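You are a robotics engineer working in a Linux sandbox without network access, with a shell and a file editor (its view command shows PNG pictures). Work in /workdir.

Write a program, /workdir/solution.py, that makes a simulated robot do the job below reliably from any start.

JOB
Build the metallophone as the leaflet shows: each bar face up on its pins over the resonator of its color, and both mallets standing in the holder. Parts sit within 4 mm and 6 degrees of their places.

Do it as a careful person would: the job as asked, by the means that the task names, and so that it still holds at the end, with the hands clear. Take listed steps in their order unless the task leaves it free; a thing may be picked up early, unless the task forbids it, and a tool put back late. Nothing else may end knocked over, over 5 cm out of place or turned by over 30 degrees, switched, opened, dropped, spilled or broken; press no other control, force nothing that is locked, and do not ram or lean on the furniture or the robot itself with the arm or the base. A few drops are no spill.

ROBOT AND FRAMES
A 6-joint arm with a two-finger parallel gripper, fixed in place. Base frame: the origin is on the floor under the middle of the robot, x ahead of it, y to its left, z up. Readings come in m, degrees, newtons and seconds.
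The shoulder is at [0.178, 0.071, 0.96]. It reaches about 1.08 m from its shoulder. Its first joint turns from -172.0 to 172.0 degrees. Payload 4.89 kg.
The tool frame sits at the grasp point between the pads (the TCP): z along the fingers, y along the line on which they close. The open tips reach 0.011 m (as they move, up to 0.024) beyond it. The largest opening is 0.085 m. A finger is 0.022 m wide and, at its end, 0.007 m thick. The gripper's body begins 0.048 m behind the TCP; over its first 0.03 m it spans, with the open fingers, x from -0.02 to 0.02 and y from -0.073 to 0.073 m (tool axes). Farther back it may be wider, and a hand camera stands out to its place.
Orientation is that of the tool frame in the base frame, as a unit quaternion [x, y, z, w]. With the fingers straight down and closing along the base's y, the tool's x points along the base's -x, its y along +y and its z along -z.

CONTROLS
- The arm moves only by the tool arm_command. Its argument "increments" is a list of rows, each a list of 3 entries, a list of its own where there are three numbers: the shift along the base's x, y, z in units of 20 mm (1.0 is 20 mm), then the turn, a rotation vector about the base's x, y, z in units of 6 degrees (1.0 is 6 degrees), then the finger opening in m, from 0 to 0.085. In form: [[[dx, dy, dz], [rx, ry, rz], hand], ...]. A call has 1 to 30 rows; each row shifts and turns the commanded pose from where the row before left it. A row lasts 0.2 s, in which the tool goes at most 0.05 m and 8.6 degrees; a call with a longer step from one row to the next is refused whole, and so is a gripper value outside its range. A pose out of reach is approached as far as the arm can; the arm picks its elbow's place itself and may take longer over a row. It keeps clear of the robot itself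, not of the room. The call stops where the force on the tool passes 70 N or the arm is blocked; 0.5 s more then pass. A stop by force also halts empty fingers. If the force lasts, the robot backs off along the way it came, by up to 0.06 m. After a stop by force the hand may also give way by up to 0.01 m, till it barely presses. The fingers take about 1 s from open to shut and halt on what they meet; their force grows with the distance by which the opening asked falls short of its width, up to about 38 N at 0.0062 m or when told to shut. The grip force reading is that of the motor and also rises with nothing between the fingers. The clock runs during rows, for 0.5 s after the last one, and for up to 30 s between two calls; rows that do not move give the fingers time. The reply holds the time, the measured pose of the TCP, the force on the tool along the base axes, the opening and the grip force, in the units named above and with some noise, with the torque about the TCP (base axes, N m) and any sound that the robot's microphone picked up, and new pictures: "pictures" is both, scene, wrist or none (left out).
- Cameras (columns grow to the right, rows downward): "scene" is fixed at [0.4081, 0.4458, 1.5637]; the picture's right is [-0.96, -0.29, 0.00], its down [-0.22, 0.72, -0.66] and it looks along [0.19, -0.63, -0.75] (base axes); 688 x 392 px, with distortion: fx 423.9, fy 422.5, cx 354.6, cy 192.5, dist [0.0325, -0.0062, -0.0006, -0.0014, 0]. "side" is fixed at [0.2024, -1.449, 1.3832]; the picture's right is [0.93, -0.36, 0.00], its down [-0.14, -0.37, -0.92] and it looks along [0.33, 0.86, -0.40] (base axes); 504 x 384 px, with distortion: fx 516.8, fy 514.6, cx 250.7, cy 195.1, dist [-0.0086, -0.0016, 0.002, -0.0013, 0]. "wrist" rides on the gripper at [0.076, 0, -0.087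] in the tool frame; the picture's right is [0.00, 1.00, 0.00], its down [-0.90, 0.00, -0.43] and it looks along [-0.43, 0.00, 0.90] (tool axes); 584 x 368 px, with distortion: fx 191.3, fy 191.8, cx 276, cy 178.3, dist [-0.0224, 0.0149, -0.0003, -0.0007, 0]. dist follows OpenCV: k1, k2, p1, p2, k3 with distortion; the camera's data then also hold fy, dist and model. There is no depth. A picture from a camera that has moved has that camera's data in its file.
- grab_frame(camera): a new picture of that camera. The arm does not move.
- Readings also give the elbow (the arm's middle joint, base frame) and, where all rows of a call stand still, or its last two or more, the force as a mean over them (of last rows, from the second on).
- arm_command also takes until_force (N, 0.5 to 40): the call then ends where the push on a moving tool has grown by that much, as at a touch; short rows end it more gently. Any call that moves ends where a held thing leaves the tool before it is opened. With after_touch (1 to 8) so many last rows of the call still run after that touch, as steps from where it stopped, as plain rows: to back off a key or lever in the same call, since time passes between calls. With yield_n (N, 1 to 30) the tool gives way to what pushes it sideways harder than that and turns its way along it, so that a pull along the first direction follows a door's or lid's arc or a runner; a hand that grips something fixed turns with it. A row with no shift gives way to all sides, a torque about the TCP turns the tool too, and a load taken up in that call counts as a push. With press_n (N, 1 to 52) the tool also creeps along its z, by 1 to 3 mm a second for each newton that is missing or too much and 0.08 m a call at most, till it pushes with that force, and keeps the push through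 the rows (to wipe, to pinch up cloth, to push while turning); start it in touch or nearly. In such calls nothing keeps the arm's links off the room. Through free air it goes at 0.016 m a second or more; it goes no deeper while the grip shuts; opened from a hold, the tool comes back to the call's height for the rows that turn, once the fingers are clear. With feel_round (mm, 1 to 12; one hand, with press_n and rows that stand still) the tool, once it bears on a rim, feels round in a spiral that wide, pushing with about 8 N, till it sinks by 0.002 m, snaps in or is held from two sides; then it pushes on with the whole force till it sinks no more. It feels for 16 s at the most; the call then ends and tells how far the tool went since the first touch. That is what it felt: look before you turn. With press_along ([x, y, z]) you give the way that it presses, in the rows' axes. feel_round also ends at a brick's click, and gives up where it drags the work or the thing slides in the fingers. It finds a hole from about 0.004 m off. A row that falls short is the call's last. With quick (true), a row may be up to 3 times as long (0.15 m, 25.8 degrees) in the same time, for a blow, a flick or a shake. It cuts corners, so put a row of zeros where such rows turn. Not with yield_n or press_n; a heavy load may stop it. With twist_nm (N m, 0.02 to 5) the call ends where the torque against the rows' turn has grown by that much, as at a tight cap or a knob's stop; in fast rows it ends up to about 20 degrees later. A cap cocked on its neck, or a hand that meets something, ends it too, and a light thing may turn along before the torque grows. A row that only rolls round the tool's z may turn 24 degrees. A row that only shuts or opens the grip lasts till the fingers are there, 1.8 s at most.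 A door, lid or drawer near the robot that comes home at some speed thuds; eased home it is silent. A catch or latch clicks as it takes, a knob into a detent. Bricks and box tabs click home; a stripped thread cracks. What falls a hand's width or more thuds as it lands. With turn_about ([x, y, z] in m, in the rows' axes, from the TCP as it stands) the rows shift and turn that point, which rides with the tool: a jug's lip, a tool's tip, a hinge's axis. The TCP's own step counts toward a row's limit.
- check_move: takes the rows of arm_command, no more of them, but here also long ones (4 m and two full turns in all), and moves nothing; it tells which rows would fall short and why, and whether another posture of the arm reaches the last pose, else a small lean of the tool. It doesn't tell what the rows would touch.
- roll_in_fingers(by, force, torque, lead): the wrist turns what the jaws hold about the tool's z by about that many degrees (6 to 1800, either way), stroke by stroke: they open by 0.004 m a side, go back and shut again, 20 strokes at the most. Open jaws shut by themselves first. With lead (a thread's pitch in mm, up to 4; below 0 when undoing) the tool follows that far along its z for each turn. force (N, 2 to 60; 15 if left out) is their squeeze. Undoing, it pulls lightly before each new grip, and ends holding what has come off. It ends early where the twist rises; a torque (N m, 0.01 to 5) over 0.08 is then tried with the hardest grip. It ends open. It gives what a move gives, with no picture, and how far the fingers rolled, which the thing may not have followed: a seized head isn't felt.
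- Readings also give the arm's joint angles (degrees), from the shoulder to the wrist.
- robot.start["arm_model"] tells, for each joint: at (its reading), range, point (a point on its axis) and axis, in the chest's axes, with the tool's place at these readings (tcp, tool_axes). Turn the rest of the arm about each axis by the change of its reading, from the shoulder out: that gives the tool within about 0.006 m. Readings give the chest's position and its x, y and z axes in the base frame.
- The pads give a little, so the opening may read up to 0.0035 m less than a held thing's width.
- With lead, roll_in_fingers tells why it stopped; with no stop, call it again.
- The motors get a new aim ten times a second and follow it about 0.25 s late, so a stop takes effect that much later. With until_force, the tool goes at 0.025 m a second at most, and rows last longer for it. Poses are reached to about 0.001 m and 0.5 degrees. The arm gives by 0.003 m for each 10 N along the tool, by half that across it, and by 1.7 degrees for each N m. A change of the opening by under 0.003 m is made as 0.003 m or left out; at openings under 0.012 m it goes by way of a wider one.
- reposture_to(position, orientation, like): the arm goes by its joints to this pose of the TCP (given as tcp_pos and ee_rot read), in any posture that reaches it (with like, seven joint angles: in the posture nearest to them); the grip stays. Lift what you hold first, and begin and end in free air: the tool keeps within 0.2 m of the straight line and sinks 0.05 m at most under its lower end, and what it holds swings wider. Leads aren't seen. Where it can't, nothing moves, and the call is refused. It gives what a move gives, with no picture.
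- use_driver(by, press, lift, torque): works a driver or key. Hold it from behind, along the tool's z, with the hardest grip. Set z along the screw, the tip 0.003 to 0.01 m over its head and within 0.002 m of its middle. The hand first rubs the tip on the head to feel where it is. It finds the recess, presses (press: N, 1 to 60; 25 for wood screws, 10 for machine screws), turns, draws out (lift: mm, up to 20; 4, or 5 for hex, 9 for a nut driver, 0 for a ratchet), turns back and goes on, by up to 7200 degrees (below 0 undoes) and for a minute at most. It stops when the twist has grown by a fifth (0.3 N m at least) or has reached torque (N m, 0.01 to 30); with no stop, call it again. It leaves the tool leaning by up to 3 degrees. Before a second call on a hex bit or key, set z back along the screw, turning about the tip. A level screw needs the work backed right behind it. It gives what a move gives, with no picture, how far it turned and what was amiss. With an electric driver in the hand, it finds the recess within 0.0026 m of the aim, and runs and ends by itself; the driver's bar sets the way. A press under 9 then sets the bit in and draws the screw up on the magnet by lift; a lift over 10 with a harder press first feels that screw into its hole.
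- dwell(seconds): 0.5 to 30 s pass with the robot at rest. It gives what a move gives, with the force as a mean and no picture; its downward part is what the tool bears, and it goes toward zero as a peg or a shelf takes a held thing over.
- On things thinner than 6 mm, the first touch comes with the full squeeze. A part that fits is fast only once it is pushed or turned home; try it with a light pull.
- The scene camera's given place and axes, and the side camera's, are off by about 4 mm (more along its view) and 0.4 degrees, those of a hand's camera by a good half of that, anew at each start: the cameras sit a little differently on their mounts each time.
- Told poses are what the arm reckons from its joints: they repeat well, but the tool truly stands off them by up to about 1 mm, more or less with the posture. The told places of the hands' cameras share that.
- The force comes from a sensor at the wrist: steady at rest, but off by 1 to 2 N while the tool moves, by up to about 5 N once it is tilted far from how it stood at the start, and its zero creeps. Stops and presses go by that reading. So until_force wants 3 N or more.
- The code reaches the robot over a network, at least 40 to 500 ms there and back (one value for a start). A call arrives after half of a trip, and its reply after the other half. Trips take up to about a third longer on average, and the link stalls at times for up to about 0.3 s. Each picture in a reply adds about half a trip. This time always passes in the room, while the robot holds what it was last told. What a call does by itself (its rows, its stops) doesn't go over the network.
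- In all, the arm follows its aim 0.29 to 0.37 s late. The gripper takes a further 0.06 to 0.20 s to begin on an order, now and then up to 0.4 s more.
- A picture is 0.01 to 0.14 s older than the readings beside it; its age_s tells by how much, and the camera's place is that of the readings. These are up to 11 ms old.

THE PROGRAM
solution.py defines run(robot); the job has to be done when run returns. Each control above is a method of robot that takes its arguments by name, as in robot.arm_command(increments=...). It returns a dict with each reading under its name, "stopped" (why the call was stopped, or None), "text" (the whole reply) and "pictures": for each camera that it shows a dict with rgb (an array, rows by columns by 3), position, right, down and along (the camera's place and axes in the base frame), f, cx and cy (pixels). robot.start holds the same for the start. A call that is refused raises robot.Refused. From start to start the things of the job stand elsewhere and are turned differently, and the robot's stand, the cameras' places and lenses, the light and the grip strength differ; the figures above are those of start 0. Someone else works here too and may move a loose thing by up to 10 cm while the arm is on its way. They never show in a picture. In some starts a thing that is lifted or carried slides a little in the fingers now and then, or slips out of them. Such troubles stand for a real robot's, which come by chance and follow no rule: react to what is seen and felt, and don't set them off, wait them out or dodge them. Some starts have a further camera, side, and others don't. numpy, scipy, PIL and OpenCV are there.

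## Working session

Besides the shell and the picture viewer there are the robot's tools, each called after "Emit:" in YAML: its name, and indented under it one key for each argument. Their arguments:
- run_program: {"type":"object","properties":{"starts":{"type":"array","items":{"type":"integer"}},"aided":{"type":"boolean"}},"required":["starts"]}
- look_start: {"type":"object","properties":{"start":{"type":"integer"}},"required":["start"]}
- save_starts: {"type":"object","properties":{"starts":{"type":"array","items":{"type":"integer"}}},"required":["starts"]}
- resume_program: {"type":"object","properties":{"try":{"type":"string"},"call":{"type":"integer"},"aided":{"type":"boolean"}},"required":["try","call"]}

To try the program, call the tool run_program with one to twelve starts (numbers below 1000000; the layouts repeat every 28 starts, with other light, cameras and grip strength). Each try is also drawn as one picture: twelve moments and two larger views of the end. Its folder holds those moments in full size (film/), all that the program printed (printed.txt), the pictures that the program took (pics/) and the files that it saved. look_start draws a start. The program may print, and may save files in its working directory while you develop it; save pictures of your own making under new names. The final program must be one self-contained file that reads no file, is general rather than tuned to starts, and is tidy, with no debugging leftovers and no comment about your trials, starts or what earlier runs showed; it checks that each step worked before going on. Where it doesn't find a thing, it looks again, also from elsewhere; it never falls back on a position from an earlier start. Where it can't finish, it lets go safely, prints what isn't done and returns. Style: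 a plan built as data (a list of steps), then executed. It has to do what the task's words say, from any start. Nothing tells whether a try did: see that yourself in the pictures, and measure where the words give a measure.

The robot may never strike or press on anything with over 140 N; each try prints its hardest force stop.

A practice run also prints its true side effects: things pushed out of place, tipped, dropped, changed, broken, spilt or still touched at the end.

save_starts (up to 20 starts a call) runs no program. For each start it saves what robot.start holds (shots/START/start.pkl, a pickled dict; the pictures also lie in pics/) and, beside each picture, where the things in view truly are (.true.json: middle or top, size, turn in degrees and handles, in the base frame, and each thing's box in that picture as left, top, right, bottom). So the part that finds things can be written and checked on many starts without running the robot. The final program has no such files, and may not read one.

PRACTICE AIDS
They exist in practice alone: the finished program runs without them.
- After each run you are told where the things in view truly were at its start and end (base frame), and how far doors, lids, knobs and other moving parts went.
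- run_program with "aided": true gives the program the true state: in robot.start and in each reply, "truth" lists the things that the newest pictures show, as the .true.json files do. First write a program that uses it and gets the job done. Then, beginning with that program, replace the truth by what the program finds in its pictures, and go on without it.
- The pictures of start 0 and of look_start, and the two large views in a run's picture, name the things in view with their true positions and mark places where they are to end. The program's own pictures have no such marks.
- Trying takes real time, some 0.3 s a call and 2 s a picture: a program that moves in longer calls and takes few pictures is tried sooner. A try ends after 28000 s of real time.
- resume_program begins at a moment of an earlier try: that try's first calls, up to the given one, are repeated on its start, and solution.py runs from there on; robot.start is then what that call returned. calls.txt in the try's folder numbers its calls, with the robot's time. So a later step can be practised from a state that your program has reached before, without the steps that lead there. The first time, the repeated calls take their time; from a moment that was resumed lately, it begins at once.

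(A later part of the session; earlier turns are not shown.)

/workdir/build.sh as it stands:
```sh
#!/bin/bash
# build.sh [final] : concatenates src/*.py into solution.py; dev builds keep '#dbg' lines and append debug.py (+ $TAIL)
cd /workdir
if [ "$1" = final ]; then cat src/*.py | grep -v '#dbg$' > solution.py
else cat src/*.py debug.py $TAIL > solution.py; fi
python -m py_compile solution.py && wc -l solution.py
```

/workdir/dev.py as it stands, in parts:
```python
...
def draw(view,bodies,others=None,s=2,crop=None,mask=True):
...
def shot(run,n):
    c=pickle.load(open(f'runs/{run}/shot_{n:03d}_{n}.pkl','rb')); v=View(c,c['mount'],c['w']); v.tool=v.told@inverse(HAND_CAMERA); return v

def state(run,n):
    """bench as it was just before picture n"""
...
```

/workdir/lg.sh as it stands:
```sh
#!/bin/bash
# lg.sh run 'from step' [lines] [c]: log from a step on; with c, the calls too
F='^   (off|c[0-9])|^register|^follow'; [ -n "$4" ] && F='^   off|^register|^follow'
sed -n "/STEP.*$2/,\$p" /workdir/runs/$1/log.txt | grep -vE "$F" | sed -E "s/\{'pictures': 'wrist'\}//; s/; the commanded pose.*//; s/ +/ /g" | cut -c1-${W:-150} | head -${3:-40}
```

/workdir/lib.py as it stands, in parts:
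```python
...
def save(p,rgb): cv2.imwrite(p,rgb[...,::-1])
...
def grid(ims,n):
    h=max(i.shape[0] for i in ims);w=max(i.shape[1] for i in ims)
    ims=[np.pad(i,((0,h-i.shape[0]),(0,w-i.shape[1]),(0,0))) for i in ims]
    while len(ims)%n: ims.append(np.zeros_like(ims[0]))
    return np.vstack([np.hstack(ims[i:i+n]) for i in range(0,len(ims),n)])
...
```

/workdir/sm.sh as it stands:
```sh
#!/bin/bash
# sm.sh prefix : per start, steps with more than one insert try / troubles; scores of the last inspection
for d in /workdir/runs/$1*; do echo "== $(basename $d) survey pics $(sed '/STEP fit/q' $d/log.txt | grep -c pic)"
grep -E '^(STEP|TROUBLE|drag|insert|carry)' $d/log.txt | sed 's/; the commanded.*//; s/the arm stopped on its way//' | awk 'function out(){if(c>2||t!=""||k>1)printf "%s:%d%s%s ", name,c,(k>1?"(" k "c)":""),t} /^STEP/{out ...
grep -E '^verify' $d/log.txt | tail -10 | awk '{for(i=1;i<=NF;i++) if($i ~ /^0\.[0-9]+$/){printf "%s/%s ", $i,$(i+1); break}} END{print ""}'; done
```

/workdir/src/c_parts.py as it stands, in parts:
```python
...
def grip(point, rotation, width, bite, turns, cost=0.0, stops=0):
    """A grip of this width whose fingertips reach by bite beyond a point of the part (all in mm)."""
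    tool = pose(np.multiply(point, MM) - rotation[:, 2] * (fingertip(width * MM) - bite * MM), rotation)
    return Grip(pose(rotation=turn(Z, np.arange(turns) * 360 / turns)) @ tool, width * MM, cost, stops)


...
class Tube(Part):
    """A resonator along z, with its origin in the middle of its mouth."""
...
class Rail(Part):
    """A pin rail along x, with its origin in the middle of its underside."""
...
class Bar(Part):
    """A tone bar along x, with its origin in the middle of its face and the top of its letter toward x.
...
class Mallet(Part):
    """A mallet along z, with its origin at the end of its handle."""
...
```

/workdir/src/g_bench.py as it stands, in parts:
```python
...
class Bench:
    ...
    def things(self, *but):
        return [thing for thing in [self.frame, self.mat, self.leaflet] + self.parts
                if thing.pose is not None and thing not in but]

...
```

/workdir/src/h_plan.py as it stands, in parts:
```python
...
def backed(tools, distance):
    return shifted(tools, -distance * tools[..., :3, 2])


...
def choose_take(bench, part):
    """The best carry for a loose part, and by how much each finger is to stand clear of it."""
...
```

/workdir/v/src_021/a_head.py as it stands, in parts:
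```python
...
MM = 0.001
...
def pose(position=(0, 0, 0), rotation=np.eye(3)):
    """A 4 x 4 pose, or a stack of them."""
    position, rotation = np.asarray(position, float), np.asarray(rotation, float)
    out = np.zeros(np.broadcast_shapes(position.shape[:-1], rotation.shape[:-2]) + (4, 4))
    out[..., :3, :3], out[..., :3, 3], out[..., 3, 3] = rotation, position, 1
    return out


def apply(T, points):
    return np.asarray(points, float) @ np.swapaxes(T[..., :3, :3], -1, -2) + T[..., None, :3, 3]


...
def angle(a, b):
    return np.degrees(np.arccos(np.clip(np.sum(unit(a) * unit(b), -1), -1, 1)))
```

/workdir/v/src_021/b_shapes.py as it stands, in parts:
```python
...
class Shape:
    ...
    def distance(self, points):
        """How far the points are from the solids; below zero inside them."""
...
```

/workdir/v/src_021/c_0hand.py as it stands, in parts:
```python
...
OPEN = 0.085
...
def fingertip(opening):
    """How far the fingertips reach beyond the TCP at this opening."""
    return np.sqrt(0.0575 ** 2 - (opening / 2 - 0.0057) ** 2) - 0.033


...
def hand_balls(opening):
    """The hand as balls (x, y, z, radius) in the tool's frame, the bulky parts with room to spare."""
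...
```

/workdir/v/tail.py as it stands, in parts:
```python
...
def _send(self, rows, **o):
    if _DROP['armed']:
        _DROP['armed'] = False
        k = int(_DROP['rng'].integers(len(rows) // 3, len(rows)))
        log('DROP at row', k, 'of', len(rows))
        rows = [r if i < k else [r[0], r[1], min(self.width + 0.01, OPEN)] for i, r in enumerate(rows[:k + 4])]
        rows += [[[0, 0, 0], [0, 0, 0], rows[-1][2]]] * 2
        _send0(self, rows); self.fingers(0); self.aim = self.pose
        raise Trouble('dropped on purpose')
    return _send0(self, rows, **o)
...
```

Emit:
run_program:
  starts: [156,158,163,164,166,141]
  aided: true

```text
start 156: the program ran to its end; ended at 666 s after 268 calls; force stops 0; side effects: none; picture: runs/027_start156/film.png
truly, at the start (base frame, m): pin rail middle [0.66, -0.17, 0.765], turned -90.0 degrees; pin rail middle [0.715, -0.17, 0.765], turned -90.0 degrees; low c tone bar middle [0.818, 0.16, 0.76], turned -90.0 degrees; red resonator middle [0.711, -0.386, 0.788], turned -11.0 degrees; d tone bar middle [0.65, 0.16, 0.76], turned -90.0 degrees; orange resonator middle [0.768, -0.526, 0.784], turned -90.0 degrees; e tone bar middle [0.93, 0.16, 0.76], turned -90.0 degrees; yellow resonator middle [0.828, -0.586, 0.78], turned -90.0 degrees; f tone bar middle [0.706, 0.16, 0.76], turned -90.0 degrees; green resonator middle [0.768, -0.406, 0.778], turned -90.0 degrees; g tone bar middle [0.65, -0.5, 0.76], turned -90.0 degrees; blue resonator middle [0.768, -0.586, 0.775], turned -90.0 degrees; a tone bar middle [0.874, 0.16, 0.76], turned -90.0 degrees; purple resonator middle [0.828, -0.526, 0.772], turned -90.0 degrees; b tone bar middle [0.762, 0.16, 0.76], turned -90.0 degrees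; pink resonator middle [0.768, -0.466, 0.769], turned -90.0 degrees
truly, at the end (base frame, m): pin rail middle [0.755, -0.151, 0.757], turned -86.0 degrees; pin rail middle [0.715, -0.17, 0.765], turned -90.0 degrees; low c tone bar middle [0.818, 0.16, 0.76], turned -90.0 degrees; red resonator middle [0.85, -0.013, 0.798], turned 13.0 degrees; d tone bar middle [0.65, 0.16, 0.76], turned -90.0 degrees; orange resonator middle [0.85, -0.052, 0.802], turned -99.0 degrees; e tone bar middle [0.93, 0.16, 0.76], turned -90.0 degrees; yellow resonator middle [0.85, -0.092, 0.806], turned -125.0 degrees; f tone bar middle [0.706, 0.16, 0.76], turned -90.0 degrees; green resonator middle [0.85, -0.133, 0.808], turned -70.0 degrees; g tone bar middle [0.65, -0.5, 0.76], turned -90.0 degrees; blue resonator middle [0.85, -0.173, 0.811], turned -124.0 degrees; a tone bar middle [0.874, 0.16, 0.76], turned -90.0 degrees; purple resonator middle [0.85, -0.212, 0.814], turned -112.0 degrees; b tone bar middle [0.762, 0.16, 0.76], turned -90.0 degrees; pink resonator middle [0.85, -0.253, 0.817], turned -79.0 degrees
['far pin rail: the fingers met something on their way to it']

start 158: the program ran to its end; ended at 1130 s after 471 calls; force stops 0; side effects: none; picture: runs/027_start158/film.png
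truly, at the start (base frame, m): pin rail middle [0.61, -0.22, 0.765], turned -90.0 degrees; pin rail middle [0.665, -0.22, 0.765], turned -90.0 degrees; low c tone bar middle [0.768, 0.11, 0.76], turned -90.0 degrees; red resonator middle [0.606, -0.439, 0.788], turned 180.0 degrees; d tone bar middle [0.6, 0.11, 0.76], turned -90.0 degrees; orange resonator middle [0.718, -0.576, 0.784], turned -90.0 degrees; e tone bar middle [0.88, 0.11, 0.76], turned -90.0 degrees; yellow resonator middle [0.778, -0.636, 0.78], turned -90.0 degrees; f tone bar middle [0.656, 0.11, 0.76], turned -90.0 degrees; green resonator middle [0.718, -0.456, 0.778], turned -90.0 degrees; g tone bar middle [0.6, -0.55, 0.76], turned -90.0 degrees; blue resonator middle [0.71, -0.636, 0.775], turned -100.0 degrees; a tone bar middle [0.824, 0.11, 0.76], turned -90.0 degrees; purple resonator middle [0.77, -0.548, 0.772], turned 16.0 degrees; b tone bar middle [0.712, 0.11, 0.76], turned -90.0 degrees; pink resonator middle [0.718, -0.516, 0.769], turned -90.0 degrees
truly, at the end (base frame, m): pin rail middle [0.753, -0.202, 0.841], turned -87.0 degrees; pin rail middle [0.846, -0.201, 0.841], turned -93.0 degrees; low c tone bar middle [0.799, -0.062, 0.846], turned 0.0 degrees; red resonator middle [0.8, -0.062, 0.798], turned -139.0 degrees; d tone bar middle [0.799, -0.102, 0.846], turned 0.0 degrees; orange resonator middle [0.8, -0.102, 0.802], turned -83.0 degrees; e tone bar middle [0.799, -0.142, 0.846], turned 0.0 degrees; yellow resonator middle [0.8, -0.143, 0.806], turned -141.0 degrees; f tone bar middle [0.772, 0.018, 0.753], turned -2.0 degrees; green resonator middle [0.8, -0.182, 0.808], turned -78.0 degrees; g tone bar middle [0.799, -0.222, 0.846], turned 0.0 degrees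; blue resonator middle [0.8, -0.222, 0.811], turned -113.0 degrees; a tone bar middle [0.799, -0.262, 0.846], turned 0.0 degrees; purple resonator middle [0.8, -0.262, 0.814], turned 34.0 degrees; b tone bar middle [0.8, -0.301, 0.846], turned 0.0 degrees; pink resonator middle [0.8, -0.302, 0.817], turned -79.0 degrees
['F bar: no grip on it is in reach and clear of the other things']

start 163: the program ran to its end; ended at 1099 s after 434 calls; force stops 0; side effects: none; picture: runs/027_start163/film.png
truly, at the start (base frame, m): pin rail middle [0.56, -0.07, 0.765], turned -90.0 degrees; pin rail middle [0.615, -0.07, 0.765], turned -90.0 degrees; low c tone bar middle [0.718, 0.26, 0.76], turned -90.0 degrees; red resonator middle [0.738, -0.359, 0.788], turned 38.0 degrees; d tone bar middle [0.55, 0.26, 0.76], turned -90.0 degrees; orange resonator middle [0.668, -0.426, 0.784], turned -90.0 degrees; e tone bar middle [0.83, 0.26, 0.76], turned -90.0 degrees; yellow resonator middle [0.728, -0.486, 0.78], turned -90.0 degrees; f tone bar middle [0.606, 0.26, 0.76], turned -90.0 degrees; green resonator middle [0.671, -0.328, 0.778], turned 80.0 degrees; g tone bar middle [0.55, -0.4, 0.76], turned -90.0 degrees; blue resonator middle [0.668, -0.486, 0.775], turned -90.0 degrees; a tone bar middle [0.774, 0.26, 0.76], turned -90.0 degrees; purple resonator middle [0.728, -0.426, 0.772], turned -90.0 degrees; b tone bar middle [0.662, 0.26, 0.76], turned -90.0 degrees; pink resonator middle [0.681, -0.377, 0.769], turned -7.0 degrees
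truly, at the end (base frame, m): pin rail middle [0.704, -0.052, 0.841], turned -86.0 degrees; pin rail middle [0.796, -0.052, 0.841], turned -93.0 degrees; low c tone bar middle [0.749, 0.089, 0.846], turned 0.0 degrees; red resonator middle [0.75, 0.088, 0.798], turned 77.0 degrees; d tone bar middle [0.749, 0.048, 0.846], turned 0.0 degrees; orange resonator middle [0.75, 0.048, 0.802], turned -50.0 degrees; e tone bar middle [0.75, 0.008, 0.846], turned 0.0 degrees; yellow resonator middle [0.75, 0.008, 0.806], turned -56.0 degrees; f tone bar middle [0.75, -0.032, 0.846], turned 0.0 degrees; green resonator middle [0.75, -0.032, 0.808], turned 101.0 degrees; g tone bar middle [0.749, -0.071, 0.846], turned 0.0 degrees; blue resonator middle [0.75, -0.072, 0.811], turned -149.0 degrees; a tone bar middle [0.75, -0.111, 0.846], turned 0.0 degrees; purple resonator middle [0.75, -0.112, 0.814], turned 71.0 degrees; b tone bar middle [0.749, -0.152, 0.846], turned 0.0 degrees; pink resonator middle [0.75, -0.153, 0.817], turned 11.0 degrees
[]

start 164: the program crashed; ended at 734 s after 297 calls; force stops 0; side effects: none; picture: runs/027_start164/film.png
truly, at the start (base frame, m): pin rail middle [0.56, -0.12, 0.765], turned -90.0 degrees; pin rail middle [0.6, -0.09, 0.765], turned -88.0 degrees; low c tone bar middle [0.718, 0.21, 0.76], turned -90.0 degrees; red resonator middle [0.728, -0.416, 0.788], turned -90.0 degrees; d tone bar middle [0.55, 0.21, 0.76], turned -90.0 degrees; orange resonator middle [0.668, -0.476, 0.784], turned -90.0 degrees; e tone bar middle [0.83, 0.21, 0.76], turned -90.0 degrees; yellow resonator middle [0.728, -0.536, 0.78], turned -90.0 degrees; f tone bar middle [0.606, 0.21, 0.76], turned -90.0 degrees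; green resonator middle [0.666, -0.424, 0.778], turned 152.0 degrees; g tone bar middle [0.55, -0.45, 0.76], turned -90.0 degrees; blue resonator middle [0.668, -0.536, 0.775], turned -90.0 degrees; a tone bar middle [0.774, 0.21, 0.76], turned -90.0 degrees; purple resonator middle [0.728, -0.476, 0.772], turned -90.0 degrees; b tone bar middle [0.662, 0.21, 0.76], turned -90.0 degrees; pink resonator middle [0.889, -0.202, 0.762], turned 94.0 degrees
truly, at the end (base frame, m): pin rail middle [0.704, -0.103, 0.841], turned -87.0 degrees; pin rail middle [0.797, -0.102, 0.841], turned -93.0 degrees; low c tone bar middle [0.75, 0.038, 0.846], turned 1.0 degrees; red resonator middle [0.749, 0.037, 0.798], turned -65.0 degrees; d tone bar middle [0.75, -0.003, 0.846], turned 0.0 degrees; orange resonator middle [0.75, -0.002, 0.802], turned -66.0 degrees; e tone bar middle [0.75, -0.043, 0.846], turned 0.0 degrees; yellow resonator middle [0.749, -0.042, 0.806], turned -51.0 degrees; f tone bar middle [0.75, -0.083, 0.846], turned 0.0 degrees; green resonator middle [0.75, -0.083, 0.808], turned 172.0 degrees; g tone bar middle [0.749, -0.123, 0.846], turned 0.0 degrees; blue resonator middle [0.75, -0.122, 0.811], turned -71.0 degrees; a tone bar middle [0.754, -0.083, 0.854], turned -21.0 degrees; purple resonator middle [0.75, -0.162, 0.814], turned -77.0 degrees; b tone bar middle [0.662, 0.21, 0.76], turned -90.0 degrees; pink resonator middle [0.75, -0.202, 0.817], turned 162.0 degrees
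Traceback (most recent call last):
  File "solution.py", line 1928, in run
    problem = builder.carry_out(partial(builder.install, part))
  File "solution.py", line 1858, in carry_out
    return step()
  File "solution.py", line 1829, in install
    self.relocate()
    ~~~~~~~~~~~~~^^
  File "solution.py", line 1629, in relocate
    bench.find_missing(views, SURE, bench.region(place, (0.22, 0.22)))
    ~~~~~~~~~~~~~~~~~~^^^^^^^^^^^^^^^^^^^^^^^^^^^^^^^^^^^^^^^^^^^^^^^^
  File "solution.py", line 1205, in find_missing
    self.find(part, views, bar, region, scope)
    ~~~~~~~~~^^^^^^^^^^^^^^^^^^^^^^^^^^^^^^^^^
  File "solution.py", line 1192, in find
    score = search(part, self.guesses(part, views, region, scope), views, region, others, self.random, part.lead)
  File "solution.py", line 1037, in search
    trials = [(quality(body, views, others), body.pose)]
               ~~~~~~~^^^^^^^^^^^^^^^^^^^^^
  File "solution.py", line 966, in quality
    score = support(body, views, others) * min(0.45 + 0.75 * min(shares), 1) * (0.75 if afloat else 1)
                                                             ~~~^^^^^^^^
ValueError: min() iterable argument is empty

start 166: the program ran to its end; ended at 1469 s after 490 calls; force stops 0; side effects: none; picture: runs/027_start166/film.png
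truly, at the start (base frame, m): pin rail middle [0.61, -0.22, 0.765], turned -90.0 degrees; pin rail middle [0.665, -0.22, 0.765], turned -90.0 degrees; low c tone bar middle [0.768, 0.11, 0.76], turned -90.0 degrees; red resonator middle [0.778, -0.516, 0.788], turned -90.0 degrees; d tone bar middle [0.6, 0.11, 0.76], turned -90.0 degrees; orange resonator middle [0.718, -0.576, 0.784], turned -90.0 degrees; e tone bar middle [0.88, 0.11, 0.76], turned -90.0 degrees; yellow resonator middle [0.768, -0.646, 0.78], turned -166.0 degrees; f tone bar middle [0.656, 0.11, 0.76], turned -90.0 degrees; green resonator middle [0.718, -0.456, 0.778], turned -90.0 degrees; g tone bar middle [0.589, -0.598, 0.759], turned -84.0 degrees; blue resonator middle [0.718, -0.636, 0.775], turned -90.0 degrees; a tone bar middle [0.824, 0.11, 0.76], turned -90.0 degrees; purple resonator middle [0.778, -0.576, 0.772], turned -90.0 degrees; b tone bar middle [0.712, 0.11, 0.76], turned -90.0 degrees; pink resonator middle [0.718, -0.516, 0.769], turned -90.0 degrees
truly, at the end (base frame, m): pin rail middle [0.754, -0.202, 0.841], turned -86.0 degrees; pin rail middle [0.846, -0.201, 0.841], turned -93.0 degrees; low c tone bar middle [0.8, -0.062, 0.846], turned 1.0 degrees; red resonator middle [0.8, -0.062, 0.798], turned 169.0 degrees; d tone bar middle [0.799, -0.102, 0.846], turned 0.0 degrees; orange resonator middle [0.8, -0.101, 0.802], turned -80.0 degrees; e tone bar middle [0.8, -0.141, 0.846], turned 0.0 degrees; yellow resonator middle [0.8, -0.142, 0.806], turned 124.0 degrees; f tone bar middle [0.799, -0.182, 0.846], turned 0.0 degrees; green resonator middle [0.8, -0.182, 0.808], turned -68.0 degrees; g tone bar middle [0.8, -0.222, 0.846], turned 0.0 degrees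; blue resonator middle [0.8, -0.222, 0.811], turned -101.0 degrees; a tone bar middle [0.801, -0.262, 0.846], turned 0.0 degrees; purple resonator middle [0.8, -0.261, 0.814], turned -124.0 degrees; b tone bar middle [0.8, -0.301, 0.846], turned 0.0 degrees; pink resonator middle [0.8, -0.301, 0.817], turned -69.0 degrees
[]

start 141: the program ran to its end; ended at 1080 s after 439 calls; force stops 0; side effects: none; picture: runs/027_start141/film.png
truly, at the start (base frame, m): pin rail middle [0.56, -0.27, 0.765], turned -90.0 degrees; pin rail middle [0.615, -0.27, 0.765], turned -90.0 degrees; low c tone bar middle [0.718, 0.06, 0.76], turned -90.0 degrees; red resonator middle [0.727, -0.611, 0.788], turned 0.0 degrees; d tone bar middle [0.55, 0.06, 0.76], turned -90.0 degrees; orange resonator middle [0.668, -0.626, 0.784], turned -90.0 degrees; e tone bar middle [0.83, 0.06, 0.76], turned -90.0 degrees; yellow resonator middle [0.728, -0.686, 0.78], turned -90.0 degrees; f tone bar middle [0.606, 0.06, 0.76], turned -90.0 degrees; green resonator middle [0.538, -0.511, 0.778], turned 86.0 degrees; g tone bar middle [0.524, -0.661, 0.757], turned -73.0 degrees; blue resonator middle [0.668, -0.686, 0.775], turned -90.0 degrees; a tone bar middle [0.774, 0.06, 0.76], turned -90.0 degrees; purple resonator middle [0.656, -0.5, 0.772], turned -86.0 degrees; b tone bar middle [0.662, 0.06, 0.76], turned -90.0 degrees; pink resonator middle [0.668, -0.566, 0.769], turned -90.0 degrees
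truly, at the end (base frame, m): pin rail middle [0.704, -0.253, 0.841], turned -87.0 degrees; pin rail middle [0.796, -0.253, 0.841], turned -93.0 degrees; low c tone bar middle [0.75, -0.113, 0.846], turned 0.0 degrees; red resonator middle [0.75, -0.113, 0.798], turned 35.0 degrees; d tone bar middle [0.75, -0.153, 0.846], turned 0.0 degrees; orange resonator middle [0.749, -0.152, 0.802], turned -79.0 degrees; e tone bar middle [0.749, -0.193, 0.846], turned 0.0 degrees; yellow resonator middle [0.75, -0.192, 0.806], turned -33.0 degrees; f tone bar middle [0.749, -0.233, 0.846], turned 0.0 degrees; green resonator middle [0.75, -0.233, 0.808], turned 111.0 degrees; g tone bar middle [0.75, -0.272, 0.846], turned 0.0 degrees; blue resonator middle [0.75, -0.272, 0.811], turned -124.0 degrees; a tone bar middle [0.749, -0.312, 0.846], turned 0.0 degrees; purple resonator middle [0.75, -0.312, 0.814], turned 178.0 degrees; b tone bar middle [0.749, -0.352, 0.846], turned 0.0 degrees; pink resonator middle [0.749, -0.352, 0.817], turned -82.0 degrees
[]
```

```bash
cd /workdir; TAIL= ./build.sh; ./sm.sh 027 | sed 's/dropped on purpose/D/g; s/no grip on it is in reach and clear of the other things/nogrip/g; s/resonator//g; s/the fingers //g'
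```

```text
1899 solution.py
== 027_start141 survey pics 14
red:1(2c)[D] yellow:1(4c)[D][(stopped in row 6: the held thing left the tool] purple:1(3c)[something near it has been moved][D] pink:1(2c)[D] farpin:1(2c)[(stopped in row 5: the held thing left the tool] Ebar:1(2c)[D] Fbar:1(4c)[D] farmallet:1(3c) 
0.2/1.6 0.83/0.6 0.41/1.8 0.8/0.5 0.82/0.7 0.79/0.5 0.78/0.5 0.76/0.8 0.76/0.2 0.64/0.6 
== 027_start156 survey pics 13
orange:1(2c)[D] yellow:1(2c)[it is not where it was] green:1(2c)[D] blue:5 purple:1(2c)[D] pink:1(2c)[D] white:1(3c)[D] farpin:0(4c)[D][did not get hold of it][met something on their way to it][met something on their way to it] 
0.76/0.4 0.23/2.8 0.75/0.4 0.22/2.1 0.77/0.6 0.18/2.5 0.73/0.8 0.18/1.6 0.27/4.2 0.27/5.3 
== 027_start158 survey pics 14
red:5 purple:1(2c)[D] pink:1(2c)[D] white:1(2c) lowC:1(2c)[(stopped in row 6: the held thing left the tool] Ebar:1(2c)[D] Fbar:0(3c)[D][(stopped in row 4: the held thing left the tool][(stopped in row 4: the held thing left the tool][nogrip] Gbar:1(2c)[(stopped in row 4: the held thing left the tool] Bbar:1(2c)[D] highC:1(2c)[D] farmallet:1(3c)[D] nearmallet:1(3c)[D] 
0.8/0.5 0.83/0.9 0.26/1.0 0.74/0.7 0.33/3.1 0.76/0.7 0.23/0.7 0.81/0.7 0.19/0.1 0.75/0.8 
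== 027_start163 survey pics 14
yellow:14 green:5 blue:1(2c)[D] purple:1(2c)[D] white:1(2c) lowC:1(4c)[D] Ebar:1(2c)[D] Fbar:1(2c)[D] Abar:1(2c) highC:1(3c)[D] farmallet:1(3c)[D] 
0.34/2.3 0.85/0.6 0.83/0.6 0.83/0.4 0.83/0.8 0.36/2.1 0.77/1.0 0.26/1.1 0.7/0.4 0.68/1.0 
== 027_start164 survey pics 15
yellow:1(2c)[met something on their way to it] white:3 Ebar:1(4c)[D] Fbar:1(2c)[D] Abar:0[D] 
0.88/1.0 0.84/0.7 0.83/0.5 0.37/1.1 0.34/0.7 0.79/0.6 0.45/1.4 0.82/0.8 0.84/1.0 0.21/1.2 
== 027_start166 survey pics 14
red:1(3c)[D] yellow:7(2c)[D] blue:1(2c)[D] purple:1(2c)[D] pink:1(2c)[D] white:1(2c)[D] nearpin:1(2c)[D] Dbar:1(2c)[D] Ebar:1(2c)[D] Bbar:1(2c)[D] highC:1(2c)[D] farmallet:1(2c)[D] 
0.78/0.6 0.75/1.6 0.79/1.1 0.43/1.1 0.83/0.5 0.24/1.4 0.74/0.7 0.28/0.3 0.76/0.4 0.68/0.2 
```

```bash
cd /workdir; sed -n '/^def quality/,/^def search/p' src/e_find.py; W=150 ./lg.sh 027_start156 'far pin' 70 c | grep -vE "w=8[45]\.[0-9] g=0\.[0-9] *$" | cut -c1-130
```

```text
def quality(body, views, others):
    """The same, counting its colours and its letter too, and less for a part that would hang in the air."""
    shares = []
    for colour, (spots, face, _) in body.shape.colours.items():
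        points = apply(body.pose, spots)
        values = [view.likeness[colour][view.cells(view.project(points[in_sight(view, body, points, others)]))]
                  for view in views if (view.pose[:3, 3] - points[0]) @ body.pose[:3, :3] @ face >= 0]
        shares += [np.mean(np.concatenate(values + [[0.3]]))] if 3 * len(values) >= len(views) else []
    skin = apply(body.pose, body.shape.skin)
    afloat = isinstance(body, Part) and all(skin[:, 2].min() > other.pose[2, 3] + 12 * MM if isinstance(other, Mat)
                                            else other.distance(skin).min() > 8 * MM for other in others)
    score = support(body, views, others) * min(0.45 + 0.75 * min(shares), 1) * (0.75 if afloat else 1)
    if body.letter:
        matches, sizes = zip(*[letter_in(view, body.letter, body.pose) for view in views])
        score *= 1.25 if np.max(matches) > 0.65 else 0.7 if max(sizes) > 14 else 0.9
    return score


def letter_in(view, letter, face):
    """How well the view shows this letter on a bar's face at this pose, upright and upside down, and its size in pixels."""
    glyph = np.zeros((90, 90), np.uint8)
    cv2.putText(glyph, letter, (10, 75), cv2.FONT_HERSHEY_SIMPLEX, 2.5, 255, 10)
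    left, top, width, height = cv2.boundingRect(glyph)
    glyph = np.pad(cv2.resize(glyph[top:top + height, left:left + width], (27, 31)), ((5, 5), (7, 7)))
    glyph = cv2.GaussianBlur(np.float32(glyph), (0, 0), 1.5).ravel()
    pixels = view.project(apply(face, MM * np.array(list(product(*[np.linspace(10, -10, 41)] * 2, [0])))))
    area = np.linalg.det(pixels[[40, -41]] - pixels[0]) * view.shows(pixels).all()
    patch = sample(view.rgb, pixels).mean(1)
    matches = np.abs(unit(np.array([glyph, glyph[::-1]]) - glyph.mean()) @ unit(patch - patch.mean()))
    return matches * (area > 50), np.sqrt(max(area, 0))


def read_letter(bar, views):
    """Turn the bar's pose over, and end for end, to suit what the views show of its letter."""
    doubt = 0
    for view, (side, face) in product(views, ((-1, bar.pose), (1, bar.pose @ Bar.OVER))):
        matches, size = letter_in(view, bar.letter, face)
        doubt += side * (int(matches.max() > 0.6) - int(matches.max() < 0.45 and size > 24))
    if doubt > 0:
        bar.pose = bar.pose @ Bar.OVER
    if sum(letter_in(view, bar.letter, bar.pose)[0] ** 4 @ (1, -1) for view in views) < 0:
        bar.pose = bar.pose @ pose(rotation=turn(Z, 180))


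def levelled(body, stances=None):
    """The body's pose laid exactly into the stance that it is nearest to; None if it is near none."""
    now, ups = body.pose[2, :3], np.array(stances or body.stances)[:, 2]
    if body.rolls:
        ups = np.c_[np.outer(np.hypot(ups[:, 0], ups[:, 1]), unit(now[:2])), ups[:, 2]]
    up = ups[np.argmax(ups @ now)]
    rotation = body.pose[:3, :3] @ turn(unit(np.cross(up, now)), angle(up, now))
    return pose(body.middle - rotation @ body.shape.bounds[0], rotation) if angle(up, now) < 20 else None


def lies_flat(body):
    return levelled(body) is not None and angle(body.pose[2, :3], levelled(body)[2, :3]) < 0.5


def fit_level(body, views, others, reaches, rise):
    """Fit a body that stays level, and whose height may be off by rise (mm)."""
    body.pose = levelled(body)
    fit({body: spreads((5, 5, rise), (0.02, 0.02, 8))}, views, others, reaches, pivots={body: body.room_axes})


def search(body, poses, views, region, others, random, lead=None):
STEP fit the far pin rail
carry far pin rail 0.8 1 1 False 0.0015 [ 0. 0. 27.45 0. 180. 0. ]
 c221 t=550.5 n=12 p=[ 660.5 -171.4 827.6] f=[-0.3, 0.3, -0.1] w=29.5 g=0.1 
 c222 t=551.4 n=1 p=[ 660.5 -171.4 827.6] f=[-0.4, 0.5, -0.1] w=29.5 g=0.0 pic73
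measure far pin rail [0.89 1.06] [-0.83 -0.01 0.23 -0. -0.01 0.01]
 c223 t=554.9 n=13 p=[ 660.8 -171.9 776.2] f=[-0.4, -0.1, 0.0] w=29.5 g=0.0 {'until_force': 5.0} 
 c224 t=556.4 n=2 p=[ 660.8 -171.9 776.2] f=[-0.5, 0.0, -0.4] w=16.0 g=20.5 
DROP at row 8 of 11
 c225 t=559.7 n=13 p=[ 896. -153.2 887.9] f=[-0.8, 0.0, -0.1] w=26.5 g=0.1 
 c226 t=561.2 n=2 p=[ 896. -153.2 887.9] f=[-0.7, 0.0, -0.1] w=0.0 g=15.8 
TROUBLE dropped on purpose
 c227 t=562.5 n=2 p=[ 896. -153.2 887.9] f=[-0.6, 0.1, -0.2] w=8.0 g=0.1 
 c228 t=563.7 n=2 p=[ 896.9 -153.6 937.6] f=[-0.5, 0.4, -0.7] w=8.0 g=0.0 
 c230 t=566.3 n=1 p=[ 823. -183.4 915.1] f=[-0.9, -0.2, -0.2] w=85.3 g=0.1 pic74
 c232 t=569.9 n=1 p=[ 786.2 -172.6 912.1] f=[-0.3, -1.0, -0.2] w=85.3 g=0.0 pic75
 c234 t=573.6 n=1 p=[ 820.3 -160.9 914.3] f=[-0.1, -0.1, -0.4] w=85.3 g=0.1 pic76
 c236 t=577.3 n=1 p=[ 786.4 -145.6 910. ] f=[-0.5, -0.2, 0.0] w=85.3 g=0.1 pic77
verify far pin rail 0.18 1.6 [-0.11 0.38 -0.79 2.4 -0.25 0.16] False
find far pin rail 0.79 [-98.9 41.9 8.7] 90.0 0
carry far pin rail 9.11 0 0 True 0.0085 [-20.03 20.74 33.3 87.26 -87.26 55.59]
 c237 t=588.0 n=22 p=[712. -96.8 822.8] f=[-0.5, -1.1, -0.3] w=6.7 g=0.1 
 c238 t=588.9 n=1 p=[711.9 -96.8 822.6] f=[-0.6, -1.0, -0.3] w=6.7 g=0.0 pic78
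measure far pin rail [0.67 0.81] [-0.6 0.4 0.57 0. -0.03 -0. ]
 c239 t=592.3 n=12 p=[730.2 -93.5 780.9] f=[-0.7, -1.6, 0.6] w=6.7 g=0.1 {'until_force': 5.0} stopped in row 12: the force on the 
 c240 t=594.2 n=2 p=[730.2 -93.5 781. ] f=[-0.8, -1.6, 0.0] w=0.0 g=16.8 
TROUBLE the fingers did not get hold of it
 c241 t=595.6 n=2 p=[730.2 -93.5 781. ] f=[-0.8, -1.6, -0.3] w=8.0 g=0.0 
 c242 t=596.7 n=2 p=[708.9 -94.8 825.5] f=[-0.2, -1.3, -0.4] w=8.0 g=0.0 
 c244 t=600.9 n=1 p=[ 755.7 -122.7 914.6] f=[-0.8, -0.5, -0.8] w=85.3 g=0.1 pic79
 c246 t=604.4 n=1 p=[ 719.4 -111.2 912.2] f=[-0.2, -1.0, 0.0] w=85.3 g=0.1 pic80
 c248 t=608.1 n=1 p=[ 754. -101.1 914.3] f=[-0.3, -0.3, -0.3] w=85.3 g=0.0 pic81
 c250 t=611.8 n=1 p=[718.3 -86.2 909.1] f=[-0.3, -0.6, -0.1] w=85.3 g=0.1 pic82
verify far pin rail 0.27 4.2 [ 0.41 -0.49 -0.73 1.21 -0.61 0.95] False
find far pin rail 0.9 [-94.7 3.7 9.3] 90.0 0
carry far pin rail 9.03 1 1 True 0.0085 [ 20.03 -20.74 33.3 -87.26 -87.26 -55.59]
 c251 t=624.9 n=22 p=[ 714.6 -133.3 824.1] f=[-0.3, -1.2, 0.0] w=17.5 g=0.0 
 c252 t=625.9 n=1 p=[ 714.6 -133.3 824.2] f=[-0.2, -1.2, -0.2] w=17.5 g=0.1 pic83
measure far pin rail [0.83 1. ] [ 0.73 -0.6 -0.32 0. 0.01 -0. ]
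 c253 t=629.4 n=13 p=[ 735.2 -132.6 781. ] f=[-0.5, -1.4, 0.4] w=17.5 g=0.1 {'until_force': 5.0} stopped in row 13: the force on t
TROUBLE the fingers met something on their way to it
 c254 t=630.5 n=2 p=[ 735.2 -132.6 781.1] f=[-0.3, -1.3, 0.5] w=17.5 g=0.0 
 c255 t=631.7 n=2 p=[ 713.5 -134.2 825.7] f=[-0.3, -1.3, -0.5] w=17.5 g=0.1 
 c257 t=635.7 n=1 p=[ 756. -122.6 914.9] f=[-1.1, -0.6, 0.1] w=85.3 g=0.0 pic84
 c259 t=639.2 n=1 p=[ 719. -111.5 911.8] f=[-0.3, -1.3, -0.9] w=85.3 g=0.1 pic85
 c261 t=642.8 n=1 p=[ 754.5 -100.6 914.1] f=[-0.1, 0.0, -0.2] w=85.3 g=0.1 pic86
 c263 t=646.5 n=1 p=[718.5 -86. 909.5] f=[0.0, 0.3, -0.3] w=85.3 g=0.0 pic87
verify far pin rail 0.27 5.3 [ 0.48 -0.64 -0.94 1.8 -0.71 1.2 ] False
find far pin rail 0.89 [-94.6 3.7 9. ] 90.0 0
carry far pin rail 9.32 0 0 True 0.0085 [ 20.03 20.74 33.3 87.26 -87.26 55.59]
 c264 t=659.6 n=22 p=[ 718.7 -173.2 823.6] f=[0.0, -1.1, 0.0] w=17.5 g=0.0 
 c265 t=660.5 n=1 p=[ 718.7 -173.2 823.5] f=[0.0, -1.0, 0.0] w=17.5 g=0.0 pic88
measure far pin rail [0.8 0.96] [ 0.67 -0.37 -0.14 0. 0.04 -0. ]
 c266 t=663.9 n=13 p=[ 737. -172. 780.2] f=[-0.5, -1.6, 0.6] w=17.5 g=0.0 {'until_force': 5.0} stopped in row 13: the force on the
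TROUBLE the fingers met something on their way to it
 c267 t=665.0 n=2 p=[ 737. -172.1 780.2] f=[-0.5, -1.5, 0.3] w=17.5 g=0.1 
 c268 t=666.2 n=2 p=[ 716.2 -173.8 825.8] f=[0.2, -1.4, -0.2] w=17.5 g=0.1 
GIVEN UP far pin rail
```

```bash
cd /workdir; export OMP_NUM_THREADS=1; python3 - <<'EOF'
from dev import *
r='027_start156'; ims=[]
for n in (76,78,83,88):
    b,v=state(r,n+1 if n!=76 else 78) if n!=88 else state(r,88); v=shot(r,n)
    if b.part.pose is None: b,_=state(r,n)
    ims.append(draw(v,[b.part],b.things(),s=1.1,mask=False))
save('v/a.png',grid(ims,2))
b,v=state(r,83); p=b.part; print(p.pose, b.level)
c,s=choose_take(b,p); t=p.pose@c.grip.tools[c.take]; print(t, apply(t,[fingertip(.0175)*Z])-b.frame.pose[:3,3])
EOF
```

```text
[[ 0.0737  0.     -0.9973  0.7711]
 [-0.9973  0.0001 -0.0737 -0.1498]
 [ 0.0001  1.      0.      0.7579]
 [ 0.      0.      0.      1.    ]] 0.7489748492832008
[[-0.9038 -0.0737  0.4215  0.7364]
 [-0.0668  0.9973  0.0311 -0.1322]
 [-0.4226 -0.0001 -0.9063  0.7786]
 [ 0.      0.      0.      1.    ]] [[-0.1029  0.0231  0.0079]]
```

View /workdir/v/a.png

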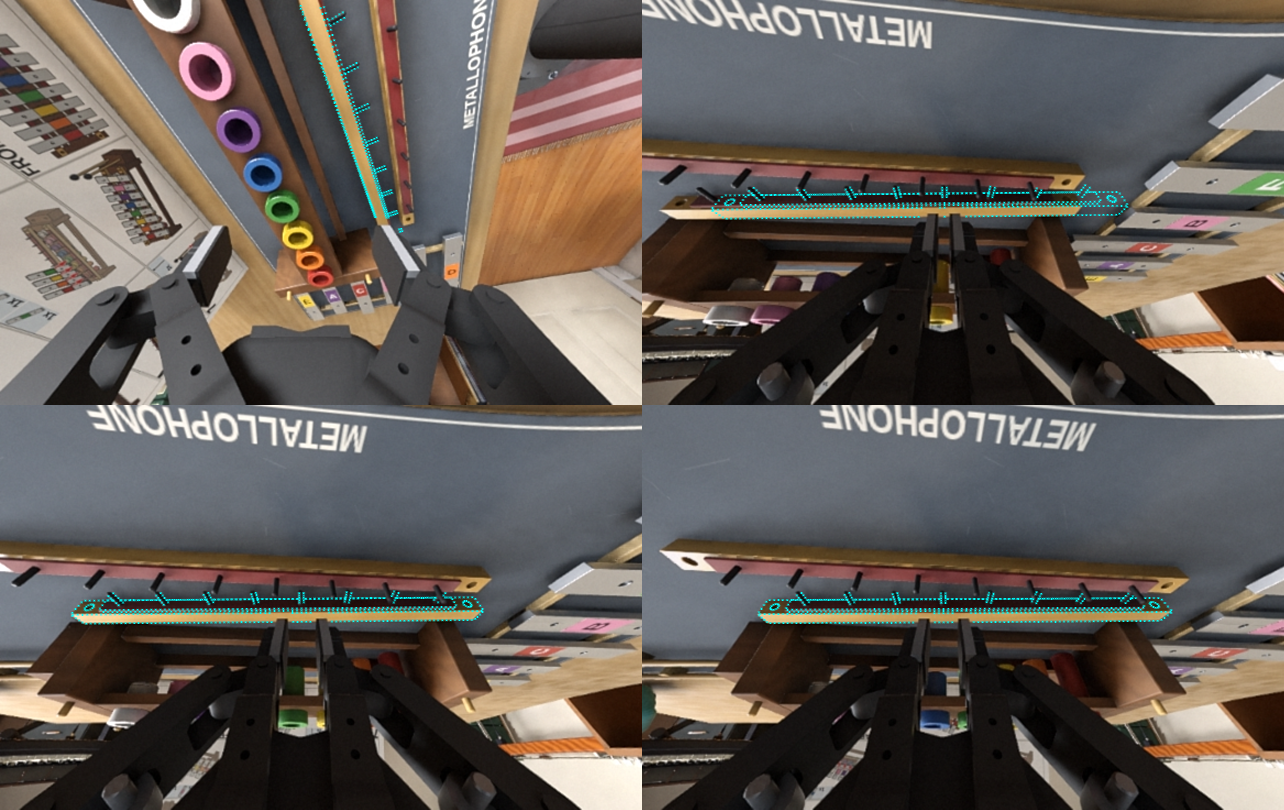

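```bash
cd /workdir; export OMP_NUM_THREADS=1; sed -n '/^def search/,$p' src/e_find.py; python3 - <<'EOF'
from dev import *
for p in (Tube(0),Tube(7),Rail(1),Bar(0),Bar(7),Mallet(1)):
    bad=[]
    for i,g in enumerate(p.grips):
        B=hand_balls(min(g.width+8*MM,OPEN)); d=min((p.shape.distance(apply(backed(g.tools[0],s),B[:,:3]))-B[:,3]).min() for s in (0,.004,.008,.015,.03))
        if d<.5*MM: bad.append((i,round(d*1e3,1),round(g.cost,1),int(angle(g.tools[0][:3,2],-Z))))
    print(p.name,len(p.grips),len(bad),bad[:26])
EOF
```

```text
def search(body, poses, views, region, others, random, lead=None):
    """Refine these guesses of the body's pose and move it to the best of them and the lead; gives its quality there."""
    shape, (middle, half) = body.shape, body.shape.bounds
    levers = np.sqrt(half @ half - half ** 2)
    for blur, count in ((7 * MM, 60), (5 * MM, 30), (3.5 * MM, 16), (2.5 * MM, 8), (1.5 * MM, 4)):
        poses = poses[possible(shape, poses, region, others)]
        poses = poses[np.argsort(-rate(shape, poses, views, others, blur))[:800]]
        best = best_apart(shape, poses[possible(shape, poses, region, others, True)], 2.5 * blur, count)
        poses = np.repeat(best, 2400 // count, 0)
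        steps = random.normal(0, 0.7 * blur, (len(poses), 6)) * (random.random((len(poses), 6)) < 0.5)
        steps[::3, 3:] = random.normal(0, 5 * blur, steps[::3, 3:].shape)  # some leap into quite another attitude
        turns = turn(unit(steps[:, 3:] / levers), np.degrees(np.linalg.norm(steps[:, 3:] / levers, axis=1)))
        poses = np.r_[best, poses @ pose(middle + steps[:, :3] * np.where(half > 3 * levers, 3, 1) - turns @ middle, turns)]
    results = [(0.0, body.pose)]
    for view in views:
        view.leave_out([])
    for body.pose in [*best, *(best[:1, None] @ pose(body.repeats)).reshape(-1, 4, 4), *[lead] * (lead is not None)]:
        fit({body: spreads(5, 8)}, views, others, (4, 2.5, 2))
        trials = [(quality(body, views, others), body.pose)]
        if levelled(body) is not None:
            fit_level(body, views, others, (3, 2), 5)
            trials.append((1.1 * quality(body, views, others), body.pose))
        results += [trial for trial in trials if possible(shape, trial[1][None], region, others, True)[0]]
    score, body.pose = max(results, key=lambda result: result[0])
    return score


red resonator 226 0 []
white resonator 130 0 []
far pin rail 111 24 [(21, np.float64(-0.9), 2.0, 54), (24, np.float64(-2.8), 2.0, 65), (25, np.float64(-1.0), 3.0, 65), (33, np.float64(-0.9), 2.0, 54), (36, np.float64(-2.8), 2.0, 65), (37, np.float64(-1.0), 3.0, 65), (45, np.float64(-0.9), 2.0, 54), (48, np.float64(-2.8), 2.0, 65), (49, np.float64(-1.0), 3.0, 65), (57, np.float64(-0.9), 2.0, 54), (60, np.float64(-2.8), 2.0, 65), (61, np.float64(-1.0), 3.0, 65), (69, np.float64(-0.9), 2.0, 54), (72, np.float64(-2.8), 2.0, 65), (73, np.float64(-1.0), 3.0, 65), (81, np.float64(-0.9), 2.0, 54), (84, np.float64(-2.8), 2.0, 65), (85, np.float64(-1.0), 3.0, 65), (93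, np.float64(-0.9), 2.0, 54), (96, np.float64(-2.8), 2.0, 65), (97, np.float64(-1.0), 3.0, 65), (105, np.float64(-0.9), 2.0, 54), (108, np.float64(-2.8), 2.0, 65), (109, np.float64(-1.0), 3.0, 65)]
low C bar 383 4 [(38, np.float64(-17.1), 2.8, 54), (52, np.float64(-21.3), 3.3, 54), (226, np.float64(-17.1), 2.8, 125), (240, np.float64(-21.3), 3.3, 125)]
high C bar 383 0 []
far mallet 221 13 [(81, np.float64(-29.8), 3.7, 29), (82, np.float64(-32.3), 4.9, 29), (95, np.float64(-3.9), 3.7, 29), (109, np.float64(-21.9), 3.1, 29), (110, np.float64(-13.3), 4.3, 29), (123, np.float64(-1.0), 3.1, 29), (191, np.float64(-4.0), 2.1, 150), (193, np.float64(-1.3), 2.7, 29), (194, np.float64(-1.4), 3.9, 29), (207, np.float64(-1.3), 2.7, 29), (208, np.float64(-1.4), 3.9, 29), (219, np.float64(-26.5), 2.7, 150), (220, np.float64(-27.4), 3.9, 150)]
```

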